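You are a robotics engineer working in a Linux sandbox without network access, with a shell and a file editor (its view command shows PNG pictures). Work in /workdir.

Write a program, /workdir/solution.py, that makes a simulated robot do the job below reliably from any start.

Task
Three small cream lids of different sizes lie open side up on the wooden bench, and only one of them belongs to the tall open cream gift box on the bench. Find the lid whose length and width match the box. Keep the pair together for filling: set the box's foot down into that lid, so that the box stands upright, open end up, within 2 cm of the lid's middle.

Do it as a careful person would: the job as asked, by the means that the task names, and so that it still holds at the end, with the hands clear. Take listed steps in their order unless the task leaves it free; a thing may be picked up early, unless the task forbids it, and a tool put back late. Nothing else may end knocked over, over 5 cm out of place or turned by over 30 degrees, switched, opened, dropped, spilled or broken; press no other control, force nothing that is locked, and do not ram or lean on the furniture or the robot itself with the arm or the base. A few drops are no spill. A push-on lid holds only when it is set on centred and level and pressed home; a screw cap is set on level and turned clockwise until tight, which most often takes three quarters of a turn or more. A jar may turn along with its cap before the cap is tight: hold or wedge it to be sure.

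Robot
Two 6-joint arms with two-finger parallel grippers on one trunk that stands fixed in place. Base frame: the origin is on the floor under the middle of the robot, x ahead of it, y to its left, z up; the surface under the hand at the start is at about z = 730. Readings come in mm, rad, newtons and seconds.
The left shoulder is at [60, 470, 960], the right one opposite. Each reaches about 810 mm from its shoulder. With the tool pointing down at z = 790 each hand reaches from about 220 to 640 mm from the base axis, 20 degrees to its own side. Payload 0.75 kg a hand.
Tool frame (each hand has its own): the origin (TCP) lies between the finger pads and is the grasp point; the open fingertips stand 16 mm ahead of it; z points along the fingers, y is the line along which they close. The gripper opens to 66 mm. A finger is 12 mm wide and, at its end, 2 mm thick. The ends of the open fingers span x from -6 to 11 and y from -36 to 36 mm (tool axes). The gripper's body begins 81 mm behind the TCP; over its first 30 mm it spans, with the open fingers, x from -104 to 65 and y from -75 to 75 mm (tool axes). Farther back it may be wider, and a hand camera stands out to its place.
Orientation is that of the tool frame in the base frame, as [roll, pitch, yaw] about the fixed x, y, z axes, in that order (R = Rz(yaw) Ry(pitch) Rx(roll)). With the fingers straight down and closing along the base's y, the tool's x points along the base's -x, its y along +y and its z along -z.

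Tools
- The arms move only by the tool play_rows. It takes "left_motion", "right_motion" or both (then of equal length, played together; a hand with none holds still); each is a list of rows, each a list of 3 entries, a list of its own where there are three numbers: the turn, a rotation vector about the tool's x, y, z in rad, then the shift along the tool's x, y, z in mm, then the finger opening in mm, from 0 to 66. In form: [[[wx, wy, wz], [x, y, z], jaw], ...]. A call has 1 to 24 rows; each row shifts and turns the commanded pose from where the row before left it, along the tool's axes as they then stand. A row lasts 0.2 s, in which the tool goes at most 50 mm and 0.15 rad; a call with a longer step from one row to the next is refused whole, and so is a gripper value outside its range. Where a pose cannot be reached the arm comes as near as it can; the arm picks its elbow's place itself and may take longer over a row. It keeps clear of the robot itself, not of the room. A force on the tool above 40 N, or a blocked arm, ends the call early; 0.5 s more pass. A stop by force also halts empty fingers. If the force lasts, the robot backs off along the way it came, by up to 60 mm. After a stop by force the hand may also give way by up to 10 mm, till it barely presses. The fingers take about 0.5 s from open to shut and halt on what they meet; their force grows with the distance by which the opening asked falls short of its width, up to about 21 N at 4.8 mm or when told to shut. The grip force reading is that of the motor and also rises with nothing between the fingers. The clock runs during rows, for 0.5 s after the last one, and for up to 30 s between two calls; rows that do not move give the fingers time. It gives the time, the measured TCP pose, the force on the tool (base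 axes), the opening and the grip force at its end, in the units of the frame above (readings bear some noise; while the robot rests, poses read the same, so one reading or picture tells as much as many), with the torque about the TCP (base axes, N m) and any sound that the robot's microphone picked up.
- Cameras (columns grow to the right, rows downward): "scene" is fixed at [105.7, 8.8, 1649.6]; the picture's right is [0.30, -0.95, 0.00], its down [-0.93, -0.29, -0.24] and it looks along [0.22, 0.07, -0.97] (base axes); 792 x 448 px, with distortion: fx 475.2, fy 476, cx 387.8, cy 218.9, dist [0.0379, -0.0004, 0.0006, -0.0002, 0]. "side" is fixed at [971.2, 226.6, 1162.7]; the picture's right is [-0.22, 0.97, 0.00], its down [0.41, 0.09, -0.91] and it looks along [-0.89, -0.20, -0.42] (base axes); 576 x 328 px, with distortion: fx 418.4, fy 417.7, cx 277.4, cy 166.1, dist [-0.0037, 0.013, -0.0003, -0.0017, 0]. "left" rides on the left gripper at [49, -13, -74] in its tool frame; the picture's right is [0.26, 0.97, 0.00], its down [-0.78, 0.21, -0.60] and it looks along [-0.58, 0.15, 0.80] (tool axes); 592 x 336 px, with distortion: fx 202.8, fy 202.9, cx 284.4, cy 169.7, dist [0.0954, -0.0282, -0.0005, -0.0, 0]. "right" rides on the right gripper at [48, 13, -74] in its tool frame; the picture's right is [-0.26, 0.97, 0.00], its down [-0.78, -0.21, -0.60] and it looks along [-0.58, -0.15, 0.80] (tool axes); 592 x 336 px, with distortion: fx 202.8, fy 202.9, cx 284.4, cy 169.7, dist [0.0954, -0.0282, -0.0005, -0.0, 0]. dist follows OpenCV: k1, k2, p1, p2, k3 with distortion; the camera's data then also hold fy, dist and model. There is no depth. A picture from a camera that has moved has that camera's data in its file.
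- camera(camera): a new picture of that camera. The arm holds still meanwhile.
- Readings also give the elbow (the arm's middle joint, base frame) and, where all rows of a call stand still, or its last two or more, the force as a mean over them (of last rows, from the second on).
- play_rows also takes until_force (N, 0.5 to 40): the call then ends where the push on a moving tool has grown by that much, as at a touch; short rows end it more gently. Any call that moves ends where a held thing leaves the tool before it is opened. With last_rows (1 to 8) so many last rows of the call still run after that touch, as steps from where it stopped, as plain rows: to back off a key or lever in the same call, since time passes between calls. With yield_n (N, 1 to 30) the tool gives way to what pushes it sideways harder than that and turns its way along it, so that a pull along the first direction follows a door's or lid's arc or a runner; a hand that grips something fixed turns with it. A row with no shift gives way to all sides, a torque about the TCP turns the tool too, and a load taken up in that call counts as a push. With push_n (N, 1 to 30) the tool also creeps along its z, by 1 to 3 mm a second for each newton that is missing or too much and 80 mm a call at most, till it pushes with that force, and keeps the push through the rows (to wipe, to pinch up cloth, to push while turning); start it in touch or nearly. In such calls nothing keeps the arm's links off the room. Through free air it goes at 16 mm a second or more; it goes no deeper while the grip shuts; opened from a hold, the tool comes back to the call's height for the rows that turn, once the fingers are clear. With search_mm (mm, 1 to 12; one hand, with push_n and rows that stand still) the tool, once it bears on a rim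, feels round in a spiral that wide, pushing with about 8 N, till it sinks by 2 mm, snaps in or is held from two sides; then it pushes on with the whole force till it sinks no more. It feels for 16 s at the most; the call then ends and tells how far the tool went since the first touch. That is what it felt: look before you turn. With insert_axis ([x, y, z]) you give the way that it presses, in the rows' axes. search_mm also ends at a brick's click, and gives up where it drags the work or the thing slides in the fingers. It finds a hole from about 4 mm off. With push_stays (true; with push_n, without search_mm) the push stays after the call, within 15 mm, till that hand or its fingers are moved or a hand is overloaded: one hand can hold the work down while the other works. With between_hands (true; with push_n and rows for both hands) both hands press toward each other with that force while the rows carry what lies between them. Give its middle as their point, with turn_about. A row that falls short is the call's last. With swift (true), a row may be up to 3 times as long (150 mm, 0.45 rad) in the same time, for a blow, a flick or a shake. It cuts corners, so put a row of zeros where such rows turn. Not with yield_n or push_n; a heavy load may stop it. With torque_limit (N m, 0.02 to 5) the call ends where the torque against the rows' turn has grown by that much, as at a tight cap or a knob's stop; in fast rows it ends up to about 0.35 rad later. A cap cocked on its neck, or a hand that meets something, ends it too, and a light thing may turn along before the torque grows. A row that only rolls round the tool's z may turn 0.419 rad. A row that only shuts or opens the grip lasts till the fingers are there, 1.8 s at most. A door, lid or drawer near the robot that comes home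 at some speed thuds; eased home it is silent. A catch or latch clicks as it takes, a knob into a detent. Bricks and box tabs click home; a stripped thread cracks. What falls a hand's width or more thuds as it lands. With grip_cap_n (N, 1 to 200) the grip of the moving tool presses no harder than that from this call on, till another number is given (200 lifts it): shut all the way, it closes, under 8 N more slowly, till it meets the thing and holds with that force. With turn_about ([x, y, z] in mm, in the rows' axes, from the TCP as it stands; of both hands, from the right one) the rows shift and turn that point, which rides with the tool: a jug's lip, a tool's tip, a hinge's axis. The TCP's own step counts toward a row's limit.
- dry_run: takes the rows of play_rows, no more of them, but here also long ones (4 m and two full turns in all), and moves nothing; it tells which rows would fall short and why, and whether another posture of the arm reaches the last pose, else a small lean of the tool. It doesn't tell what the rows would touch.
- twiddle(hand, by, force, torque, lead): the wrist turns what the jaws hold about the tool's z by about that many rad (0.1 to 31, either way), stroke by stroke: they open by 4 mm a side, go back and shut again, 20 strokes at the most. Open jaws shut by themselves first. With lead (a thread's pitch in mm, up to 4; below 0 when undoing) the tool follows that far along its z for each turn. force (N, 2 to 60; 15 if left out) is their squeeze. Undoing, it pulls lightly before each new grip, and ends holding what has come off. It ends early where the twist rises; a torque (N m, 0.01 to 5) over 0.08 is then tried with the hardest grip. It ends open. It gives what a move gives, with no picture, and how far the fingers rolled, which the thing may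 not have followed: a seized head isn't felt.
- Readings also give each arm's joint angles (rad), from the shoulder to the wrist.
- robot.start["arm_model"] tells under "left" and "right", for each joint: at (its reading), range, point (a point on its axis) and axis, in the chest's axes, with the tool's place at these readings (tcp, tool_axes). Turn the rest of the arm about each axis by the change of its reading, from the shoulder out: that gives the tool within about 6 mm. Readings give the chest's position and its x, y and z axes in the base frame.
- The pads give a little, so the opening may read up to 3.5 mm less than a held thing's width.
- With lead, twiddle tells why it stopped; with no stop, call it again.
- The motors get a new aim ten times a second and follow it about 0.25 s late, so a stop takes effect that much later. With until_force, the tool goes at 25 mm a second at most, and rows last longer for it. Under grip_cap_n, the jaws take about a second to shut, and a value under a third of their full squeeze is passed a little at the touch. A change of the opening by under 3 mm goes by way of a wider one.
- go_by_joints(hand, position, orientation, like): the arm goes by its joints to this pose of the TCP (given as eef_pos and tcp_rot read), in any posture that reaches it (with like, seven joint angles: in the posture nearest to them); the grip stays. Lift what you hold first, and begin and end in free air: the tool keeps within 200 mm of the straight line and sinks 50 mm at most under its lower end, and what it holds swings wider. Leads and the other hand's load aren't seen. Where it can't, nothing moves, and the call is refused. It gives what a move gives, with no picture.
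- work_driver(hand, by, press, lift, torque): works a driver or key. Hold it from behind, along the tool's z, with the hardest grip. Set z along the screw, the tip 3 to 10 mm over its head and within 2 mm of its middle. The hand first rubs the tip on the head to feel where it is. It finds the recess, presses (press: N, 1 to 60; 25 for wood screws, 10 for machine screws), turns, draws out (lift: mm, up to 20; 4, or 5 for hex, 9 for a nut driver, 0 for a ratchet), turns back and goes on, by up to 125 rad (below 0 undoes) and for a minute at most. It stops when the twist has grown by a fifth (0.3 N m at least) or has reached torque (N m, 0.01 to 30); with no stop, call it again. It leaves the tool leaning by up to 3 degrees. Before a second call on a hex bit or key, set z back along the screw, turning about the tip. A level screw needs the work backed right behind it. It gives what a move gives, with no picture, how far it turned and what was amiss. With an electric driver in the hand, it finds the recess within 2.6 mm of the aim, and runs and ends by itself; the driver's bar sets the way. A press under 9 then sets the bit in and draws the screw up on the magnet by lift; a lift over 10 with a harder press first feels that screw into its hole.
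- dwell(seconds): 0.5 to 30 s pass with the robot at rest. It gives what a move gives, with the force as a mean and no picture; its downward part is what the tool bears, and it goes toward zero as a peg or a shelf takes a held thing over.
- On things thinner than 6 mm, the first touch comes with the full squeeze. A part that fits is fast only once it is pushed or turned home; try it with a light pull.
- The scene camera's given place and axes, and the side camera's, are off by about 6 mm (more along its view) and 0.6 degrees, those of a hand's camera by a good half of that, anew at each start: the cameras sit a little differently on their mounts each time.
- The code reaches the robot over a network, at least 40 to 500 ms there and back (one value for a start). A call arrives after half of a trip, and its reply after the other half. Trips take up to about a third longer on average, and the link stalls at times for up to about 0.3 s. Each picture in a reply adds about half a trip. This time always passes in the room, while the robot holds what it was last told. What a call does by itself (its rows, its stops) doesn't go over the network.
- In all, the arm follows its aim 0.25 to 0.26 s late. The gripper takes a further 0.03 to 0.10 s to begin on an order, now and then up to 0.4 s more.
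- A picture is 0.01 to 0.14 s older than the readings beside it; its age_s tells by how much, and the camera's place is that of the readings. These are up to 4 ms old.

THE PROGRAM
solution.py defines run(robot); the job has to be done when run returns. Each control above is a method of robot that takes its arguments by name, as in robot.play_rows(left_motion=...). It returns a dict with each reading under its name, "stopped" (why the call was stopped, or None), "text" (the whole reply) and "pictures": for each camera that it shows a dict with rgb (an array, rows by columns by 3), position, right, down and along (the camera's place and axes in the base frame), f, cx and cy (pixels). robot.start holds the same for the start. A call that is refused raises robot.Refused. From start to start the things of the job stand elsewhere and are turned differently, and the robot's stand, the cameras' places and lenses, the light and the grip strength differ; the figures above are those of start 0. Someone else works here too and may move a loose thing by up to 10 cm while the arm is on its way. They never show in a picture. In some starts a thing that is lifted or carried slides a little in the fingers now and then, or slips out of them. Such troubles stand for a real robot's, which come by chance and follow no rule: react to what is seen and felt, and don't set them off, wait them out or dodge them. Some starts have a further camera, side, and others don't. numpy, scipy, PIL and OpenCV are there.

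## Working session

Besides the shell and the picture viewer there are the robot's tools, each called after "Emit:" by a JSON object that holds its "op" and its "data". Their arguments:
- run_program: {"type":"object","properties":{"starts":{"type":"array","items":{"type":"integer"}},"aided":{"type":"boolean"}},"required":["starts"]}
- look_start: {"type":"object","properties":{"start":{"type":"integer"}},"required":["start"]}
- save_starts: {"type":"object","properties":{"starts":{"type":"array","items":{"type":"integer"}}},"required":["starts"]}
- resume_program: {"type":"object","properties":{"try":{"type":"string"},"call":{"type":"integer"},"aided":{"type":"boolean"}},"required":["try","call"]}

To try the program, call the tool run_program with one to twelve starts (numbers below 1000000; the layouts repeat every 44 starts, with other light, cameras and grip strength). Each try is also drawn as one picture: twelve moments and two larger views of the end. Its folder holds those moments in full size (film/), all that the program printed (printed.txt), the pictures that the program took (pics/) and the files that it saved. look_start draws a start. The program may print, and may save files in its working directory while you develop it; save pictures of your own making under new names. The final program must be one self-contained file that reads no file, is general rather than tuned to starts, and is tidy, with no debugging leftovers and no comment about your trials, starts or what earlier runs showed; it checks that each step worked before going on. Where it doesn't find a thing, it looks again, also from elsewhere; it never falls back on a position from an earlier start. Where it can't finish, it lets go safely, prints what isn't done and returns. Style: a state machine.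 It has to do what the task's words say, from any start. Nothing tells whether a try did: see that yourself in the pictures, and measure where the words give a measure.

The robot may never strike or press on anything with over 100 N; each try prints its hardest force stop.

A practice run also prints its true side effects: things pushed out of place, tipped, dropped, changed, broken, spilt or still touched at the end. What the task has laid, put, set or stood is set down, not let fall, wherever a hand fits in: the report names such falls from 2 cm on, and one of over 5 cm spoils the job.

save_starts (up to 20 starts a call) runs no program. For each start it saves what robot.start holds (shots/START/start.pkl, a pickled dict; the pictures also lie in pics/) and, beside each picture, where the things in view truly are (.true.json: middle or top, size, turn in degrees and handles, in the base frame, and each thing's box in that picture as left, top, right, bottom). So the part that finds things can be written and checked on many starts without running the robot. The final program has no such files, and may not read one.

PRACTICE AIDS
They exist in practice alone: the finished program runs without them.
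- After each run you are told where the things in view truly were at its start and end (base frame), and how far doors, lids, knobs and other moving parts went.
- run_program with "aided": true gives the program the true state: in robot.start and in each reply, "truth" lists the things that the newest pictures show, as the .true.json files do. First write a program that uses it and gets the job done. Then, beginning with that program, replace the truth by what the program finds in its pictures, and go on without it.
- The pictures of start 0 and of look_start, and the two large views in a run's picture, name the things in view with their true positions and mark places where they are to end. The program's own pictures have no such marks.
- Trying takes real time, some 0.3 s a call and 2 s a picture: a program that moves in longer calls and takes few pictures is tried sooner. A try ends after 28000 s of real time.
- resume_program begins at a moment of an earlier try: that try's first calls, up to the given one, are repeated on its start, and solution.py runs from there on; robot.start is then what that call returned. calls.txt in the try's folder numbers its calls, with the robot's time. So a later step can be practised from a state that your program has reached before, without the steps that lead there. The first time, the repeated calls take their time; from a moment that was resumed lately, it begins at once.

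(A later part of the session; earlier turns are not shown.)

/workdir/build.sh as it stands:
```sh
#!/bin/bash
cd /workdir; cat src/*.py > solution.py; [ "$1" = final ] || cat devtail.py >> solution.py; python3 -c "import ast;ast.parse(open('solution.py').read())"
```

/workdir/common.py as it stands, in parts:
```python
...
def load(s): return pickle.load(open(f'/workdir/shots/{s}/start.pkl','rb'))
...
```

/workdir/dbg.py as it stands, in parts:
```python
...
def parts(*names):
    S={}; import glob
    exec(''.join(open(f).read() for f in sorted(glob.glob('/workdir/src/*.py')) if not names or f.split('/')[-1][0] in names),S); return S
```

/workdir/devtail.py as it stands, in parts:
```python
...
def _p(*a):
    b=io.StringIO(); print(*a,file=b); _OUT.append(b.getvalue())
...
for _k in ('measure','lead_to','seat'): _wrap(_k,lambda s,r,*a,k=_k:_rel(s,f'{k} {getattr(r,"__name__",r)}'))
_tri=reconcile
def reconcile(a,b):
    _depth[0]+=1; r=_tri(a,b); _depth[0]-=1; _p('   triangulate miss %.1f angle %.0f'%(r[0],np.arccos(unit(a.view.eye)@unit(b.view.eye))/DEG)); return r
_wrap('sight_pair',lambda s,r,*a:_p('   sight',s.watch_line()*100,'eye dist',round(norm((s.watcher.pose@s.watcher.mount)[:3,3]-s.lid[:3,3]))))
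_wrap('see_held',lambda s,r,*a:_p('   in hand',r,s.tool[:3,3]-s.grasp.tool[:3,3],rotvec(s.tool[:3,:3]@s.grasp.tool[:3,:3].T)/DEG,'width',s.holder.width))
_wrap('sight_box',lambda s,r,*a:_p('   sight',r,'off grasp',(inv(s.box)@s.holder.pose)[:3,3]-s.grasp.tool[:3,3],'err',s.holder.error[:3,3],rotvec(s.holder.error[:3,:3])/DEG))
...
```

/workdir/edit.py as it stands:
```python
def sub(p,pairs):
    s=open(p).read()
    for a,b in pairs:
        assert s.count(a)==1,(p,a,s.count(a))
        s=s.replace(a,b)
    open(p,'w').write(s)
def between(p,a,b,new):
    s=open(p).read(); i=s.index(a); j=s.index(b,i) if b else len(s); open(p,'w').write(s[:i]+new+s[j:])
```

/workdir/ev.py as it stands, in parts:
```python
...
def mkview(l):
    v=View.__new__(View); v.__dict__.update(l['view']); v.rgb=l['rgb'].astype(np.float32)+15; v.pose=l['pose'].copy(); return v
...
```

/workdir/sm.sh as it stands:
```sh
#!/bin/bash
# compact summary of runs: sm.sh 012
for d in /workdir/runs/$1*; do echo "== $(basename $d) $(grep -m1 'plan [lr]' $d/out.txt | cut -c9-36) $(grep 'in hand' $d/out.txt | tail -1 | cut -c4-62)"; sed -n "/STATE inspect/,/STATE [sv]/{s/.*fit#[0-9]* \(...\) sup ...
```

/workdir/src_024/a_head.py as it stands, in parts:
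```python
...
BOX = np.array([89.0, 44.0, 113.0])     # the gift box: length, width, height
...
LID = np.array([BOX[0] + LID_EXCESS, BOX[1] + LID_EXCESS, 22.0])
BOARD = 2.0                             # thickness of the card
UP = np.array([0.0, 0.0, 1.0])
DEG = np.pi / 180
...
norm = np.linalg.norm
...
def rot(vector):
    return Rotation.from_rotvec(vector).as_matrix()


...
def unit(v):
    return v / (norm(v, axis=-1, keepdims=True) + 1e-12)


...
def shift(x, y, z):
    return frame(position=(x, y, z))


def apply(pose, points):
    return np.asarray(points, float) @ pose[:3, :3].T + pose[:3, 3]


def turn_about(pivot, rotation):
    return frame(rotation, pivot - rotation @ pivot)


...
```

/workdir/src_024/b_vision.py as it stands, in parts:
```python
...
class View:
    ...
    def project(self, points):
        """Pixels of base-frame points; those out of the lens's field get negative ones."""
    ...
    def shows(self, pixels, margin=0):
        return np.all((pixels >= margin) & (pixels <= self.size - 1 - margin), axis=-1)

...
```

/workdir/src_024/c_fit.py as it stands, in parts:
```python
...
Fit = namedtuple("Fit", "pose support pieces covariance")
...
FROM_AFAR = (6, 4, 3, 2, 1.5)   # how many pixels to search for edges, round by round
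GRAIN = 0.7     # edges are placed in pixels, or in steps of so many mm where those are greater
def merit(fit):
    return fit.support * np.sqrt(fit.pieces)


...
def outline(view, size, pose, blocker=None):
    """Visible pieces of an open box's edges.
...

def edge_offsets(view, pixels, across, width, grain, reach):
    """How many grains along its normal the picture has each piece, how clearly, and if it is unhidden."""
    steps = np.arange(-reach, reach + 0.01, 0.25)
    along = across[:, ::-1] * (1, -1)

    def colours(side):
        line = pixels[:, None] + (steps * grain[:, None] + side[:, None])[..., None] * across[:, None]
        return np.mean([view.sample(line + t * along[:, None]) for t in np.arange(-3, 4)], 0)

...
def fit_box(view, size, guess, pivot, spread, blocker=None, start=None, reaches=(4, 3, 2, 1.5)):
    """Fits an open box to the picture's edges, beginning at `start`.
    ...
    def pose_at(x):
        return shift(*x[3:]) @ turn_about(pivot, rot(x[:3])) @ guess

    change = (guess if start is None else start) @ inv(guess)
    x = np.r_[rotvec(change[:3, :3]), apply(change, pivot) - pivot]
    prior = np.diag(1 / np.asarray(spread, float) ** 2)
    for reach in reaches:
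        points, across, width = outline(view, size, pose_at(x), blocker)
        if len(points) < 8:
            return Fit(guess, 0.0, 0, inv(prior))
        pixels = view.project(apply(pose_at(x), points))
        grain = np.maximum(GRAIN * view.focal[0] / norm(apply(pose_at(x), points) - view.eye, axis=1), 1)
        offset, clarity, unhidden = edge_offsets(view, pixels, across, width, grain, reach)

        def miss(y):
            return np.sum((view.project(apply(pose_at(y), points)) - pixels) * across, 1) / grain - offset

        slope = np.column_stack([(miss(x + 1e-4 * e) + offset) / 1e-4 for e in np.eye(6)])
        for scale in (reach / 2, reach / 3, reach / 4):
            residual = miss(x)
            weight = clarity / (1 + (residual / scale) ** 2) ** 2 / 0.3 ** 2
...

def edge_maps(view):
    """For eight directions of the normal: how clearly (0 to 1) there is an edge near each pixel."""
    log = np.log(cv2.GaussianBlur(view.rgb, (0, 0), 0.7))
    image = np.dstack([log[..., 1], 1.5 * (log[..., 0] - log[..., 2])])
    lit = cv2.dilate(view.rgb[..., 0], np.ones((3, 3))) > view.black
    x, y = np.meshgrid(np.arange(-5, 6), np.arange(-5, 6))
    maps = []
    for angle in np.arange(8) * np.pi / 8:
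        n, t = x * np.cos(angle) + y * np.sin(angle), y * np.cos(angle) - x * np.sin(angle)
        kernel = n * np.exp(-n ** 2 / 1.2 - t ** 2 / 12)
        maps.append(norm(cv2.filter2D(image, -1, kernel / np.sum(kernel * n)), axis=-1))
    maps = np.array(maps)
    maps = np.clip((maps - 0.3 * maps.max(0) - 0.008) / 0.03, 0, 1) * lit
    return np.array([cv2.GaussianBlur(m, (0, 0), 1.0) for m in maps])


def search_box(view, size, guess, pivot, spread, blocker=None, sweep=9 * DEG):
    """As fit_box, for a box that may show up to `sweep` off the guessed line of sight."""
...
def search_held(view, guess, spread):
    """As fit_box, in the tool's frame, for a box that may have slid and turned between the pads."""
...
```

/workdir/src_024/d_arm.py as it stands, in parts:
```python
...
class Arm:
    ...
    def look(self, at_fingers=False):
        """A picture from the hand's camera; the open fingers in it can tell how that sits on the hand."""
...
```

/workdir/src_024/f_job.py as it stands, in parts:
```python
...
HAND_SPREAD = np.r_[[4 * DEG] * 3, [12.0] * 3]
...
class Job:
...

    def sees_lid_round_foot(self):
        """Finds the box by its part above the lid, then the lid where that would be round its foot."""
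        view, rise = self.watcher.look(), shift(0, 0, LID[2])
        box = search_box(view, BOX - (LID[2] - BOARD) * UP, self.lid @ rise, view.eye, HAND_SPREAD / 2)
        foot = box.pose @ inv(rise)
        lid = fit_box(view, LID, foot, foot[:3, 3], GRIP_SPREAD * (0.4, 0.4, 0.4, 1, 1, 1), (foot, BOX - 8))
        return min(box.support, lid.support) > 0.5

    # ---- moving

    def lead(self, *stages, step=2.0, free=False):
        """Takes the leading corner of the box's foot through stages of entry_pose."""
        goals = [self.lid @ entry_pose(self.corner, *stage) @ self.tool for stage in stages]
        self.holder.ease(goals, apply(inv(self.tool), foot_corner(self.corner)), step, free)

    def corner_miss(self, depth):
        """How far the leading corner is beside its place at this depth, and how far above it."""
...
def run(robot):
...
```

View /workdir/v/a.png

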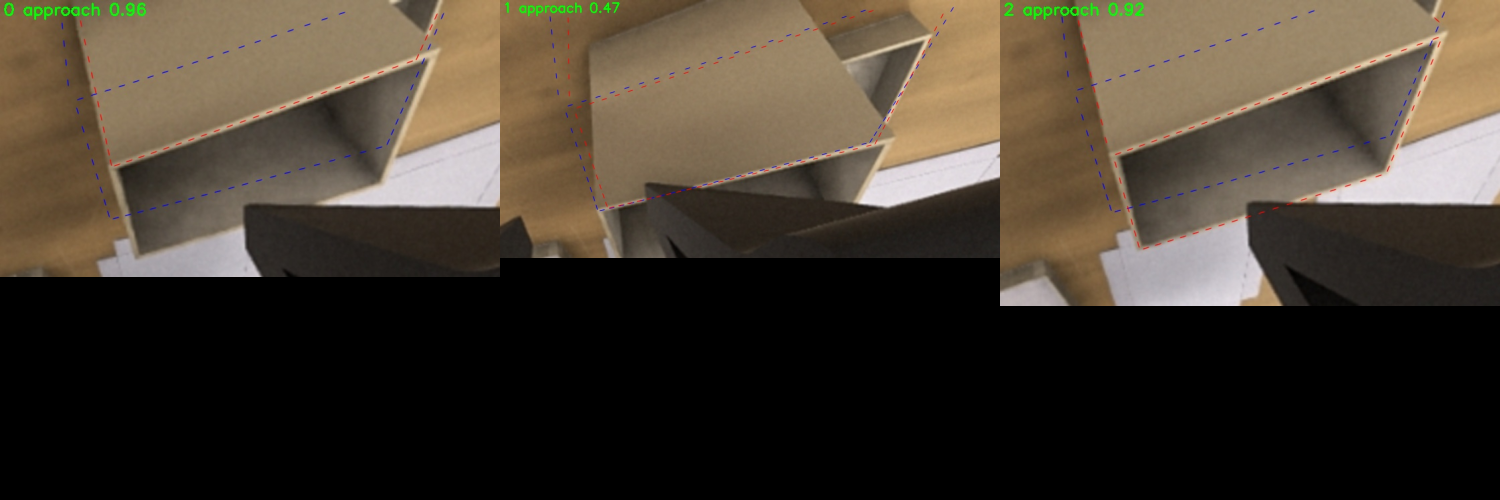

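```bash
cd /workdir && cat > t_sw.py <<'E'
import pickle,sys,glob,time,numpy as np,dbg
from multiprocessing import Pool
from ev import mkview
S=dbg.parts(); globals().update(S)
def one(run):
    try: L=pickle.load(open(run+'/log.pkl','rb'))
    except: return ''
    out=[]
    for l in L:
        if l['kind']=='fit' and l['state']=='approach' and l['args'][3][3]>10:
            v=mkview(l); R=[]
            for sw in (11,15,19):
                t=time.time(); f=search_box(v,*l['args'][:4],sweep=sw*DEG); R.append((f,time.time()-t))
            g=l['args'][1]; top=lambda p:apply(p,(0,0,113)); ang=np.arccos(unit(top(g)-v.eye)@unit(top(R[1][0].pose)-v.eye))/DEG
            d=[norm(top(f.pose)-top(R[0][0].pose)) for f,_ in R]
            out.append(f"{run[5:]} ang {ang:.0f} "+' '.join(f'{f.support:.2f}/{f.pieces:.0f}/{x:.0f}mm/{t:.1f}s' for (f,t),x in zip(R,d))+(' <<<' if max(d)>3 else ''))
    return '\n'.join(out)
with Pool(4) as Q: print('\n'.join(x for x in Q.map(one,sorted(sum([glob.glob(f'runs/{a}*') for a in sys.argv[1:]],[]))) if x))
E
python3 t_sw.py 016 017 018 019 02 > v/sw.txt; wc -l v/sw.txt; grep '<<<' v/sw.txt; awk '{print $3}' v/sw.txt | sort -n | uniq -c | tr '\n' ';'; echo; sort -k5 v/sw.txt | head -8
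```

```text
46 v/sw.txt
022_start49 ang 4 0.87/89/0mm/1.9s 0.73/62/6mm/2.8s 0.85/85/0mm/3.7s <<<
023_start46 ang 12 0.33/20/0mm/1.1s 0.33/20/3mm/1.5s 0.36/16/61mm/2.1s <<<
023_start50 ang 12 0.19/13/0mm/0.8s 0.18/13/41mm/1.1s 0.27/17/54mm/1.5s <<<
025_start55 ang 6 0.96/38/0mm/1.2s 0.93/62/40mm/1.3s 0.93/62/40mm/2.0s <<<
      3 0;      4 1;      6 2;      5 3;     13 4;      8 5;      4 6;      1 8;      2 12;
023_start50 ang 12 0.19/13/0mm/0.8s 0.18/13/41mm/1.1s 0.27/17/54mm/1.5s <<<
023_start46 ang 12 0.33/20/0mm/1.1s 0.33/20/3mm/1.5s 0.36/16/61mm/2.1s <<<
022_start49 ang 4 0.89/85/0mm/1.5s 0.67/66/0mm/2.1s 0.89/85/0mm/3.6s
017_start18 ang 8 0.72/31/0mm/1.1s 0.72/31/0mm/1.9s 0.72/31/0mm/2.5s
022_start49 ang 4 0.87/89/0mm/1.9s 0.73/62/6mm/2.8s 0.85/85/0mm/3.7s <<<
017_start19 ang 4 0.82/76/0mm/1.6s 0.82/76/0mm/1.8s 0.82/76/0mm/3.2s
017_start20 ang 2 0.85/50/0mm/1.7s 0.86/51/0mm/2.2s 0.85/50/0mm/3.0s
017_start15 ang 1 0.87/51/0mm/1.6s 0.87/51/0mm/2.3s 0.87/51/0mm/3.0s
```

```bash
cd /workdir && cat > t_sw2.py <<'E'
import pickle,sys,glob,time,numpy as np,dbg,cv2
cv2.setNumThreads(1)
from multiprocessing import Pool
from ev import mkview
S=dbg.parts(); globals().update(S)
def search(view, size, guess, pivot, spread, blocker=None, sweep=9 * DEG, blur=0, N=10, per=9, polish=False):
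    points, across, _ = outline(view, size, guess, blocker)
    if len(points) < 8: return Fit(guess, 0.0, 0, np.diag(np.square(spread)))
    maps = edge_maps(view)
    middle = apply(guess, points.mean(0))
    if blur:
        s=blur*view.focal[0]/norm(middle-view.eye)
        maps=np.array([cv2.GaussianBlur(m,(0,0),s) for m in maps])
    direction = np.round(np.arctan2(across[:, 1], across[:, 0]) / (np.pi / 8)).astype(int) % 8
    sight = unit(middle - view.eye)
    sideways = unit(np.cross(sight, view.pose[:3, 1]))
    angles = np.arange(-sweep, sweep, 1.5 / view.focal[0])
    grid = np.array(list(product(angles, angles)))
    swings = rot(grid @ np.array([sideways, np.cross(sight, sideways)]))
    trials = []
    for roll, nearer in product(np.array([-5, 0, 5]) * DEG, (-0.06, 0, 0.06)):
        pose = shift(*nearer * (view.eye - middle)) @ turn_about(middle, rot(roll * sight)) @ guess
        rays = apply(pose, points) - view.eye
        pixels = view.project(rays @ swings.transpose(0, 2, 1) + view.eye)
        u, v = np.round(pixels).clip(0, view.size - 1).astype(int).transpose(2, 0, 1)
        score = (maps[direction, v, u] * view.shows(pixels)).mean(1)
        score = score.reshape(len(angles), -1).astype(np.float32)
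        for i in np.flatnonzero(score == cv2.dilate(score, np.ones((5, 5)))):
            trials.append((score.flat[i], i, pose))
    trials.sort(key=lambda trial: -trial[0])
    ch=[]
    for _,i,pose in trials:
        if sum(norm(grid[i]-grid[j])<2*DEG for j,_ in ch)<per: ch.append((i,pose))
        if len(ch)==N: break
    fits = [fit_box(view, size, guess, pivot, spread, blocker, turn_about(view.eye, swings[i]) @ pose, reaches=FROM_AFAR) for i, pose in ch]
    if polish:
        fits+= [fit_box(view, size, guess, pivot, spread, blocker, f.pose, reaches=(10,)+FROM_AFAR) for f in sorted(fits,key=merit)[-3:]]
    return max(fits, key=merit)
V=[{},dict(polish=True),dict(blur=1.2),dict(per=2),dict(blur=1.2,polish=True),dict(per=2,N=14,polish=True),dict(blur=1.2,per=2,N=14,polish=True)]
def one(run):
    try: L=pickle.load(open(run+'/log.pkl','rb'))
    except: return []
    out=[]; n=-1
    for l in L:
        n+=l['kind']=='fit'
        if l['kind']=='fit' and l['fn']=='search_box' and (l['state']=='measure' or l['state']=='approach' and l['args'][3][3]>10):
            v=mkview(l); a=l['args']; F=[search(v,*a[:5],**a[6],**k) for k in V]
            b=max(F,key=merit); c=lambda f:apply(f.pose,a[0]*(0,0,.5))
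            out.append((run[5:],n,l['state'],b.support,[merit(f)/max(merit(b),1e-6) for f in F],[norm(c(f)-c(b)) for f in F]))
    return out
with Pool(4) as Q: R=sum(Q.map(one,sorted(sum([glob.glob(f'runs/{a}*') for a in sys.argv[1:]],[])),1),[])
R=[r for r in R if r[3]>0.55]; M=np.array([r[4] for r in R]); D=np.array([r[5] for r in R]); np.set_printoptions(precision=3,suppress=True,linewidth=150)
print(len(R),M.mean(0),(M<.9).sum(0),(D>4).sum(0))
for r in R:
    if max(r[5])>4: print(r[:3],round(r[3],2),np.round(r[4],2),np.round(r[5]))
E
time python3 t_sw2.py 018 019 02
```

```text
134 [0.988 0.994 0.989 0.973 0.994 0.995 0.994] [ 5  2  4 10  3  2  3] [ 6  3  4 10  2  4  4]
('018_start19', 9, 'measure') 0.82 [0.92 1.   0.92 0.92 1.   1.   1.  ] [5. 0. 5. 5. 0. 0. 0.]
('018_start19', 12, 'measure') 0.85 [1.  1.  1.  0.7 1.  1.  1. ] [ 0.  0.  0. 12.  0.  0.  0.]
('020_start25', 9, 'measure') 0.91 [1.   1.   1.   0.83 1.   1.   1.  ] [0. 0. 0. 7. 0. 0. 0.]
('020_start29', 17, 'measure') 0.66 [0.98 1.   0.98 0.99 1.   0.99 0.99] [ 0.  0.  0. 23.  0. 23. 23.]
('022_start45', 10, 'measure') 0.61 [0.76 1.   0.76 0.76 1.   1.   1.  ] [7. 0. 7. 7. 0. 0. 0.]
('022_start49', 8, 'measure') 0.64 [0.64 0.68 0.66 0.58 0.76 0.75 1.  ] [40. 47. 37. 51. 37. 23.  0.]
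('023_start50', 9, 'measure') 0.77 [0.56 0.59 0.56 0.56 0.61 1.   1.  ] [107. 108. 105. 107. 105.   0.   0.]
('025_start48', 12, 'measure') 0.83 [1.   1.   1.   0.92 1.   0.96 0.96] [21. 21.  0.  0.  0.  0.  0.]
('025_start53', 11, 'measure') 0.95 [1.   1.   1.   0.91 1.   0.91 0.91] [ 0.  0.  0. 14.  0. 14. 14.]
('025_start55', 0, 'approach') 0.93 [0.81 1.   0.99 0.81 1.   1.   1.  ] [44.  0.  0. 44.  0.  0.  0.]
('025_start55', 11, 'measure') 0.9 [1.   1.   1.   0.43 1.   1.   0.79] [0. 0. 0. 3. 0. 0. 7.]
('025_start56', 9, 'measure') 0.77 [1.   1.   1.   0.82 1.   0.87 0.87] [ 0.  0.  0. 12.  0.  7.  7.]
real	5m14.437s
user	10m0.218s
sys	0m16.367s
```

```bash
cd /workdir && sed -i 's/^V=\[.*/V=[dict(polish=True),dict(N=16,polish=True),dict(N=16,per=4,polish=True),dict(blur=1.2,N=16,per=4,polish=True)]/' t_sw2.py && time python3 t_sw2.py 018 019 02
```

```text
133 [0.998 0.997 0.996 0.998] [1 1 1 0] [1 1 3 3]
('020_start29', 17, 'measure') 0.66 [1.   1.   0.99 0.99] [ 0.  0. 23. 23.]
('022_start49', 8, 'measure') 0.64 [0.68 0.68 0.67 1.  ] [47. 47. 47.  0.]
('025_start48', 12, 'measure') 0.81 [1.   1.   1.   0.97] [ 0.  0.  0. 21.]
('025_start53', 11, 'measure') 0.95 [1.   1.   0.91 0.91] [ 0.  0. 14. 14.]
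real	3m34.023s
user	6m46.147s
sys	0m9.254s
```

```bash
cd /workdir && python3 - <<'E'
from edit import *
between('src/c_fit.py','''    trials.sort(key=lambda trial: -trial[0])''','def search_held(','''    trials.sort(key=lambda trial: -trial[0])
    fits = [fit_box(view, size, guess, pivot, spread, blocker, turn_about(view.eye, swings[i]) @ pose, FROM_AFAR)
            for _, i, pose in trials[:10]]
    fits += [fit_box(view, size, guess, pivot, spread, blocker, fit.pose, (10,) + FROM_AFAR)
             for fit in sorted(fits, key=merit)[-3:]]
    return max(fits, key=merit)


''')
E
grep -h cameras runs/0[12]*/out.txt | sort | uniq -c; grep -A8 "STATE inspect" runs/025_start51/out.txt | cut -c1-100; python3 show.py 025_start51 24 25 26 27 28 29
```

```text
     59    cameras ['scene', 'right', 'left', 'side']
STATE inspect call 76 
   truth@77 box [ 582 -155  788] 0 t0 f2; box lid [ 582 -155  741] -180 t0 f0;
   fit#24 box sup 0.64 n 33 d [12.4 -7.6 -1.6] [-1.5 -0.7 -2.4]
   fit#25 lid sup 0.23 n 8 d [-1.6 -1.7  2.5] [ 0.  -0.1 -0.7]
   fit#26 box sup 0.65 n 47 d [7.5 1.8 1.1] [ 0.7  0.3 -5.6]
   fit#27 lid sup 0.37 n 12 d [ 0.2  0.1 -1.3] [ 2.2 -1.3  1.1]
   fit#28 box sup 0.76 n 39 d [ -2.2 -20.9  -7.1] [  0.3   3.6 -10.1]
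   fit#29 lid sup 0.76 n 17 d [0.7 1.  0.1] [-0.2 -0.9  0.6]
STATE verify call 85 
```

View /workdir/v/a.png

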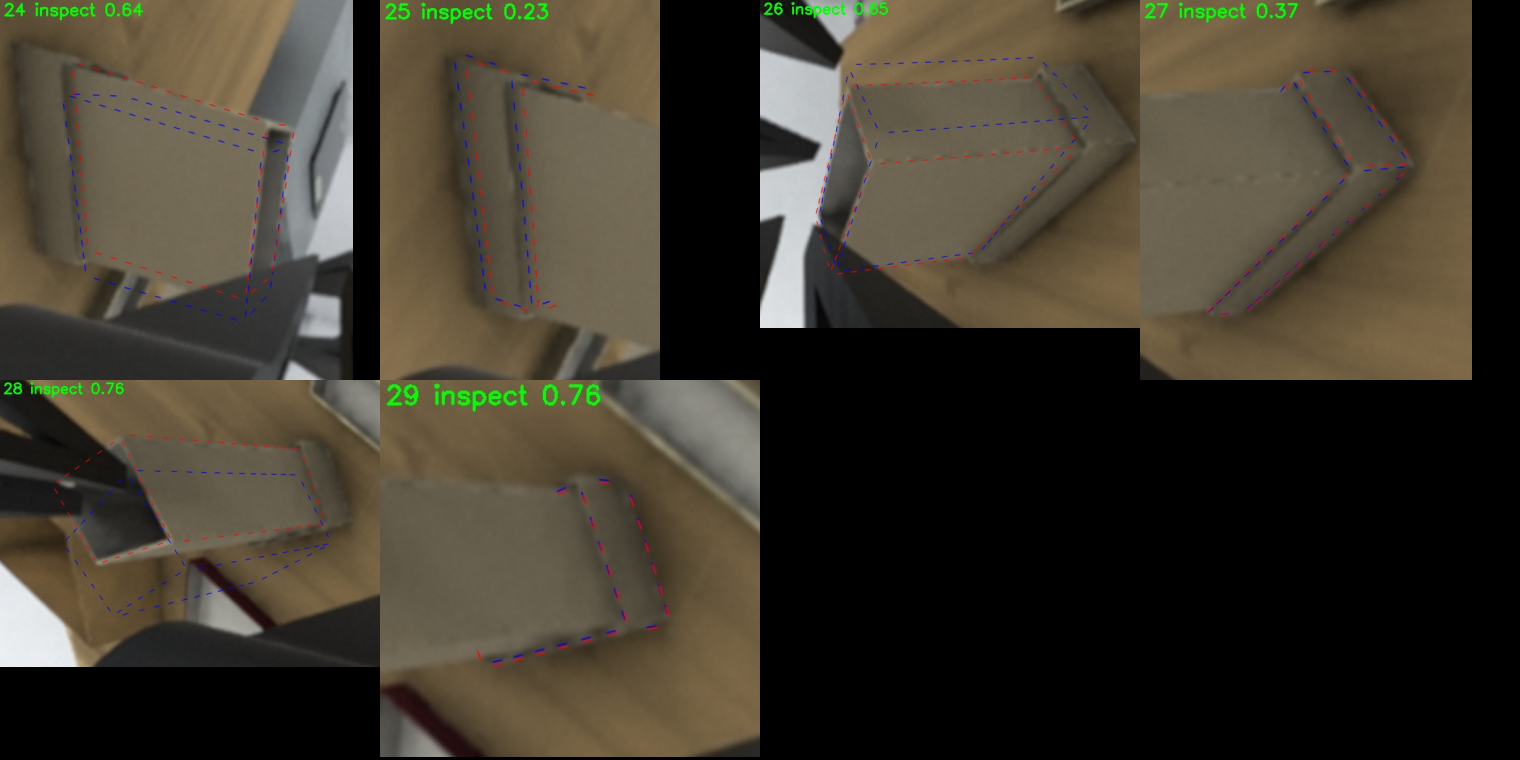

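```bash
cd /workdir && ls shots/*/pics/*side.png | wc -l; cat > t_insp2.py <<'E'
import pickle,sys,glob,numpy as np,dbg,cv2
cv2.setNumThreads(1)
from multiprocessing import Pool
from ev import mkview
S=dbg.parts(); globals().update(S)
U=BOX-(LID[2]-BOARD)*UP
def check(view,guess):
    box=search_box(view,U,guess,view.eye,HAND_SPREAD/2)
    pts,across,_=outline(view,U,box.pose); low=pts[:,2]==0
    if low.sum()<3: return box.support,0,0,0
    maps=edge_maps(view); pts,across=pts[low],across[low]
    d=np.round(np.arctan2(across[:,1],across[:,0])/(np.pi/8)).astype(int)%8
    best=0
    for h in np.arange(-6,4.1,1):
        px=view.project(apply(box.pose,pts+h*UP)); u,v=np.round(px).clip(0,view.size-1).astype(int).T
        lit=view.rgb[v,u,0]>view.black
        if lit.sum(): best=max(best,maps[d,v,u][lit].mean())
    px=view.project(apply(box.pose,pts)); g=np.maximum(GRAIN*view.focal[0]/norm(apply(box.pose,pts)-view.eye,axis=1),1)
    o,c,un=edge_offsets(view,px,across,0*g,g,4)
    return box.support,best,c.sum()/max(un.sum(),1),low.sum()
def one(run):
    L=pickle.load(open(run+'/log.pkl','rb')); F=[l for l in L if l['kind']=='fit']; P=[];N=[]
    for a,b in zip(F,F[1:]):
        if a['state']=='inspect' and a['args'][0][2]>50: P.append(check(mkview(a),a['args'][1]@shift(0,0,20 if a['args'][0][2]>100 else 0)))
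        if b['state']=='measure' and a['args'][0][2]<50<b['args'][0][2] and a['call']==b['call'] and b['fit'][1]>.6 and len(N)<2: N.append(check(mkview(b),b['fit'][0]@shift(0,0,20)))
    f=lambda R:' '.join('%.2f/%.2f/%.2f/%d'%r for r in R)
    return f'{run[5:]} + {f(P)}   - {f(N)}'
with Pool(4) as Q: print('\n'.join(Q.map(one,sorted(sum([glob.glob(f'runs/{a}*') for a in sys.argv[1:]],[])))))
E
time python3 t_insp2.py 018 019 02
```

```text
32
018_start19 + 0.84/0.50/0.84/10   - 0.68/0.87/1.00/14 0.85/0.92/1.00/9
019_start24 + 0.88/0.84/1.00/14   - 0.60/0.02/0.04/6 0.53/0.87/1.00/15
020_start25 + 0.84/0.33/0.82/12 0.86/0.36/0.89/10   - 0.83/0.93/1.00/13 0.79/0.93/1.00/14
020_start26 + 0.80/0.57/1.00/13   - 0.72/0.05/0.14/7 0.71/0.85/0.97/18
020_start27 + 0.80/0.69/0.95/12   - 0.58/0.94/1.00/14 0.71/0.93/1.00/9
020_start28 + 0.78/0.42/0.89/10 0.79/0.74/1.00/12   - 0.78/0.92/1.00/12 0.79/0.89/1.00/14
020_start29 + 0.65/0.16/0.61/6   - 0.72/0.10/0.29/6 0.86/0.96/1.00/12
020_start30 + 0.79/0.84/1.00/7   - 0.77/0.98/1.00/13 0.66/0.94/1.00/8
020_start31 + 0.80/0.81/1.00/13   - 0.72/0.96/1.00/13 0.92/0.92/1.00/14
021_start44 + 0.79/0.48/0.93/13   - 0.78/0.86/1.00/10 0.72/0.93/1.00/15
022_start45 + 0.83/0.77/1.00/13   - 0.78/0.99/1.00/10 0.90/0.94/1.00/12
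022_start49 + 0.82/0.76/1.00/12   - 0.67/0.94/1.00/8 0.64/0.00/0.00/13
023_start46 + 0.81/0.61/0.96/11 0.75/0.61/0.97/16   - 0.69/0.97/1.00/15 0.72/0.97/1.00/12
023_start50 + 0.85/0.35/0.93/8   - 0.91/0.91/0.96/12 0.73/0.63/0.75/15
024_start46 + 0.76/0.62/0.99/11 0.75/0.55/0.86/15   - 0.78/0.92/1.00/13 0.61/0.96/1.00/13
025_start47 + 0.82/0.39/0.98/10   - 0.82/0.97/1.00/11 0.66/0.79/0.82/12
025_start48 + 0.77/0.57/0.90/12   - 0.76/0.88/1.00/11 0.73/0.95/1.00/13
025_start51 + 0.64/0.68/0.93/12 0.65/0.64/0.99/16 0.76/0.41/0.88/5   - 0.60/0.02/0.00/16 0.74/0.00/0.00/16
025_start52 + 0.81/0.62/0.99/10   - 0.74/0.01/0.06/16 0.73/0.03/0.13/14
025_start53 + 0.83/0.40/0.95/7   - 0.78/0.02/0.01/16 0.81/0.01/0.03/4
025_start54 + 0.71/0.73/0.97/12   - 0.67/0.36/0.64/14 0.57/0.19/0.23/12
025_start55 + 0.73/0.38/0.81/13   - 0.77/0.76/1.00/13 0.81/0.04/0.09/15
025_start56 + 0.72/0.79/1.00/11   - 0.69/0.92/1.00/11 0.70/0.97/1.00/12
real	0m42.619s
user	1m17.074s
sys	0m2.808s
```

```bash
cd /workdir && python3 - <<'E'
from edit import *
between('t_insp2.py','def check(','def one(','''def foot_clarity(view,size,pose):
    pts,across,_=outline(view,size,pose); low=pts[:,2]==0
    if low.sum()<3: return 0
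    pts=apply(pose,pts[low]); g=np.maximum(GRAIN*view.focal[0]/norm(pts-view.eye,axis=1),1)
    o,c,un=edge_offsets(view,view.project(pts),across[low],0*g,g,5)
    return c.sum()/max(un.sum(),1)
def check(view,guess):
    box=search_box(view,U,guess,view.eye,HAND_SPREAD/2)
    return box.support,foot_clarity(view,LID,box.pose),foot_clarity(view,LID,box.pose@shift(0,0,-22))
''')
sub('t_insp2.py',[("'%.2f/%.2f/%.2f/%d'","'%.2f/%.2f/%.2f'")])
E
time python3 t_insp2.py 018 019 02
```

```text
018_start19 + 0.84/0.89/0.99   - 0.68/1.00/0.90 0.85/1.00/0.73
019_start24 + 0.88/1.00/1.00   - 0.60/0.30/1.00 0.53/1.00/0.63
020_start25 + 0.84/0.84/0.87 0.86/0.92/1.00   - 0.83/1.00/0.89 0.79/1.00/0.82
020_start26 + 0.80/1.00/1.00   - 0.72/0.18/0.53 0.71/0.96/0.87
020_start27 + 0.80/0.98/1.00   - 0.58/1.00/0.83 0.71/1.00/0.64
020_start28 + 0.78/0.94/1.00 0.79/0.92/1.00   - 0.78/1.00/0.46 0.79/1.00/0.71
020_start29 + 0.65/0.58/1.00   - 0.72/0.15/0.69 0.86/1.00/0.23
020_start30 + 0.79/1.00/1.00   - 0.77/1.00/0.57 0.66/1.00/0.27
020_start31 + 0.80/1.00/1.00   - 0.72/1.00/0.75 0.92/1.00/0.87
021_start44 + 0.79/0.96/1.00   - 0.78/0.99/0.47 0.72/1.00/0.64
022_start45 + 0.83/0.99/1.00   - 0.78/1.00/0.73 0.90/1.00/0.60
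022_start49 + 0.82/1.00/0.99   - 0.67/1.00/0.59 0.64/0.05/1.00
023_start46 + 0.81/0.97/1.00 0.75/0.90/1.00   - 0.69/1.00/0.80 0.72/1.00/0.99
023_start50 + 0.85/0.92/1.00   - 0.91/0.97/0.51 0.73/1.00/0.49
024_start46 + 0.76/1.00/0.99 0.75/0.86/0.94   - 0.78/1.00/0.65 0.61/1.00/0.79
025_start47 + 0.82/0.99/1.00   - 0.82/1.00/0.52 0.66/0.84/0.89
025_start48 + 0.77/0.95/1.00   - 0.76/1.00/0.64 0.73/1.00/0.65
025_start51 + 0.64/0.96/0.47 0.65/0.97/0.46 0.76/0.80/1.00   - 0.60/0.08/1.00 0.74/0.04/1.00
025_start52 + 0.81/0.98/1.00   - 0.74/0.22/1.00 0.73/0.49/1.00
025_start53 + 0.83/0.84/1.00   - 0.78/0.17/1.00 0.81/0.18/0.67
025_start54 + 0.71/0.92/1.00   - 0.67/0.67/1.00 0.57/0.46/0.69
025_start55 + 0.73/0.74/1.00   - 0.77/1.00/0.46 0.81/0.19/1.00
025_start56 + 0.72/1.00/1.00   - 0.69/1.00/0.97 0.70/1.00/0.86
real	0m38.071s
user	1m7.959s
sys	0m1.961s
```

```bash
cd /workdir && python3 - <<'E'
from edit import *
between('t_insp2.py','def check(','def one(','''def check(view,guess):
    box=search_box(view,BOX,guess@shift(0,0,-20),view.eye,HAND_SPREAD/2)
    return box.support,foot_clarity(view,LID,box.pose@shift(0,0,20)),foot_clarity(view,LID,box.pose@shift(0,0,22))
''')
E
time python3 t_insp2.py 018 019 02
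```

```text
018_start19 + 0.70/0.96/0.99   - 0.81/0.07/0.01 0.97/0.01/0.01
019_start24 + 0.76/1.00/1.00   - 0.71/0.15/0.30 0.64/0.22/0.22
020_start25 + 0.84/0.83/0.92 0.71/0.91/0.91   - 0.91/0.09/0.10 0.87/0.05/0.05
020_start26 + 0.79/0.96/1.00   - 0.74/0.06/0.13 0.86/0.34/0.35
020_start27 + 0.65/0.99/0.96   - 0.66/0.17/0.18 0.66/0.23/0.23
020_start28 + 0.75/0.94/0.94 0.71/0.92/1.00   - 0.80/0.33/0.34 0.94/0.41/0.39
020_start29 + 0.69/0.49/0.61   - 0.78/0.15/0.17 0.91/0.25/0.24
020_start30 + 0.69/1.00/1.00   - 0.80/0.19/0.19 0.75/0.14/0.14
020_start31 + 0.76/1.00/1.00   - 0.88/0.23/0.29 0.93/0.25/0.21
021_start44 + 0.75/0.89/0.95   - 0.82/0.18/0.19 0.84/0.37/0.30
022_start45 + 0.73/0.99/0.99   - 0.78/0.20/0.20 0.89/0.13/0.22
022_start49 + 0.76/1.00/1.00   - 0.82/0.14/0.14 0.81/0.05/0.04
023_start46 + 0.73/0.93/0.85 0.74/0.90/0.94   - 0.88/0.24/0.23 0.78/0.15/0.16
023_start50 + 0.71/0.94/0.93   - 0.91/0.33/0.22 0.91/0.69/0.75
024_start46 + 0.71/1.00/1.00 0.65/0.81/0.81   - 0.92/0.07/0.07 0.67/0.13/0.11
025_start47 + 0.78/0.97/0.98   - 0.83/0.09/0.17 0.76/0.10/0.15
025_start48 + 0.70/0.94/0.93   - 0.82/0.12/0.09 0.78/0.39/0.48
025_start51 + 0.67/0.61/0.73 0.49/0.95/0.99 0.67/0.81/0.89   - 0.73/0.14/0.09 0.92/0.04/0.04
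025_start52 + 0.77/0.98/0.98   - 0.89/0.21/0.17 0.84/0.78/0.49
025_start53 + 0.63/0.69/0.80   - 0.93/0.19/0.23 0.93/0.18/0.20
025_start54 + 0.67/0.92/0.91   - 0.80/0.67/0.69 0.72/0.46/0.49
025_start55 + 0.73/0.45/0.46   - 0.90/0.18/0.17 0.95/0.19/0.19
025_start56 + 0.72/0.92/1.00   - 0.78/0.09/0.09 0.89/0.08/0.09
real	0m40.232s
user	1m11.680s
sys	0m2.244s
```

```bash
cd /workdir && python3 - <<'E'
from edit import *
sub('src/c_fit.py',[('''def edge_offsets(view, pixels,''','''def grain_at(view, points):
    return np.maximum(GRAIN * view.focal[0] / norm(points - view.eye, axis=1), 1)


def edge_offsets(view, pixels,'''),
('''        grain = np.maximum(GRAIN * view.focal[0] / norm(apply(pose_at(x), points) - view.eye, axis=1), 1)
''','''        grain = grain_at(view, apply(pose_at(x), points))
'''),
('''def edge_maps(view):''','''def collar_clarity(view, box):
    """How clearly (0 to 1) an edge crosses the box's near walls where the rim of a lid round its foot would."""
    collar = box @ shift(0, 0, LID[2])
    points, across, width = outline(view, LID, collar)
    level = points[:, 2] == 0
    if level.sum() < 3:
        return 0.0
    points = apply(collar, points[level])
    _, clarity, unhidden = edge_offsets(view, view.project(points), across[level], width[level],
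                                        grain_at(view, points), 5)
    return clarity.sum() / max(unhidden.sum(), 1)


def edge_maps(view):''')])
between('src/f_job.py','    def sees_lid_round_foot(self):','    # ---- moving','''    def sees_lid_round_foot(self):
        view = self.watcher.look()
        box = search_box(view, BOX, self.lid @ shift(0, 0, BOARD), view.eye, HAND_SPREAD / 2)
        return box.support > 0.45 and collar_clarity(view, box.pose) > 0.55

''')
sub('devtail.py',[("_tri=reconcile\n","_tri=reconcile\n_cc=collar_clarity\ndef collar_clarity(v,b):\n    r=_cc(v,b); _p('   COLLAR %.2f'%r); return r\n")])
sub('sm.sh',[('INSPECT|ERR','INSPECT|COLLAR|ERR')])
E
./build.sh
```

```text
(no output)
```

Emit:
{"op": "run_program", "data": {"starts": [57], "aided": true}}

```text
start 57: the program ran to its end; ended at 124 s after 55 calls; force stops 0; side effects: none; picture: runs/026_start57/film.png
truly, at the start (base frame, mm): wide gift box middle [381.0, -22.0, 786.0], turned -45.0 degrees; wide gift box lid middle [574.0, -75.0, 741.0], turned -3.0 degrees; slim gift box lid middle [355.0, 129.0, 741.0], turned -45.0 degrees; front left blank near short wall middle [374.0, 242.0, 731.0], turned to 0.0 degrees (shut 0.0, open 90.0); front right blank near short wall middle [488.0, 127.0, 731.0], turned to 0.0 degrees (shut 0.0, open 90.0); front left blank right long wall middle [462.0, 250.0, 731.0], turned to 0.0 degrees (shut 0.0, open 90.0); box blank middle [417.0, 290.0, 731.0], turned -42.0 degrees; front right blank left long wall middle [498.0, 215.0, 731.0], turned to 0.0 degrees (shut 0.0, open 90.0); maroon gift box lid middle [469.0, -168.0, 736.0], turned -45.0 degrees; front left blank left long wall middle [372.0,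 330.0, 731.0], turned to 0.0 degrees (shut 0.0, open 90.0); box blank middle [537.0, 170.0, 731.0], turned -49.0 degrees; front left blank far short wall middle [461.0, 338.0, 731.0], turned to 0.0 degrees (shut 0.0, open 90.0); front right blank right long wall middle [577.0, 125.0, 731.0], turned to 0.0 degrees (shut 0.0, open 90.0); batch card middle [269.0, 396.0, 731.0], turned -45.0 degrees; front right blank far short wall middle [586.0, 213.0, 731.0], turned to 0.0 degrees (shut 0.0, open 90.0); taped tray middle [640.0, 53.0, 739.0], turned -41.0 degrees
truly, at the end (base frame, mm): wide gift box middle [586.0, -88.0, 788.0], turned 176.0 degrees; wide gift box lid middle [586.0, -88.0, 741.0], turned -4.0 degrees; batch card middle [269.0, 396.0, 731.0], turned -45.0 degrees; bone folder middle [364.0, 485.0, 733.0], turned -37.0 degrees; ink pad middle [205.0, 544.0, 738.0], turned -45.0 degrees; rubber stamp middle [155.0, 636.0, 769.0], turned -45.0 degrees; front left blank left long wall middle [372.0, 330.0, 731.0], turned to 0.0 degrees (shut 0.0, open 90.0); banded bundle of 20 blanks middle [481.0, 580.0, 750.0], turned -43.0 degrees; front left blank far short wall middle [461.0, 338.0, 731.0], turned to 0.0 degrees (shut 0.0, open 90.0); box blank middle [417.0, 290.0, 731.0], turned -42.0 degrees; front left blank near short wall middle [374.0, 242.0, 731.0], turned to 0.0 degrees (shut 0.0, open 90.0); stay tape reel middle [325.0, 721.0, 739.0], turned -45.0 degrees; top bench blank left long wall middle [529.0, 487.0, 735.0], turned to -0.0 degrees (shut 0.0, open 90.0); top bench blank near short wall middle [528.0, 398.0, 735.0], turned to -0.0 degrees (shut 0.0, open 90.0); middle bench blank near short wall middle [527.0, 400.0, 733.0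], turned to 0.0 degrees (shut 0.0, open 90.0); front left blank right long wall middle [462.0, 250.0, 731.0], turned to 0.0 degrees (shut 0.0, open 90.0)
truly, parts that move: front left blank near short wall turns from 0 (shut) to 90 (open) degrees: 0 at the start, 0 to 0 on the way, 0 at the end; front right blank near short wall turns from 0 (shut) to 90 (open) degrees: 0 at the start, 0 to 0 on the way, 0 at the end; front left blank right long wall turns from 0 (shut) to 90 (open) degrees: 0 at the start, 0 to 0 on the way, 0 at the end; front right blank left long wall turns from 0 (shut) to 90 (open) degrees: 0 at the start, 0 to 0 on the way, 0 at the end; front left blank left long wall turns from 0 (shut) to 90 (open) degrees: 0 at the start, 0 to 0 on the way, 0 at the end; front left blank far short wall turns from 0 (shut) to 90 (open) degrees: 0 at the start, 0 to 0 on the way, 0 at the end; front right blank right long wall turns from 0 (shut) to 90 (open) degrees: 0 at the start, 0 to 0 on the way, 0 at the end; front right blank far short wall turns from 0 (shut) to 90 (open) degrees: 0 at the start, 0 to 0 on the way, 0 at the end
Done: the box stands in its lid.
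survey plan approach pick carry tilt measure enter seat release inspect verify
```

```bash
cd /workdir && ./sm.sh 026; rm -rf src_026; cp -r src src_026
```

```text
== 026_start57 right width 44.0 lean 30 [-1 in hand True [-6.3 -0.  -0.5] [-0.   0.4  1.4] width 42.9
measure enter inset [15.5 -5.9] depth -15.5 rpy [17. 12.4 0.2] ERR [-0.5 -1.5 -0.8] m3.3/47
seat release inset [-11.8 -8.8] depth 18.1 rpy [ 0.1 -0.4 -0.2] 
INSPECT box 0.64 44
COLLAR 0.98
```

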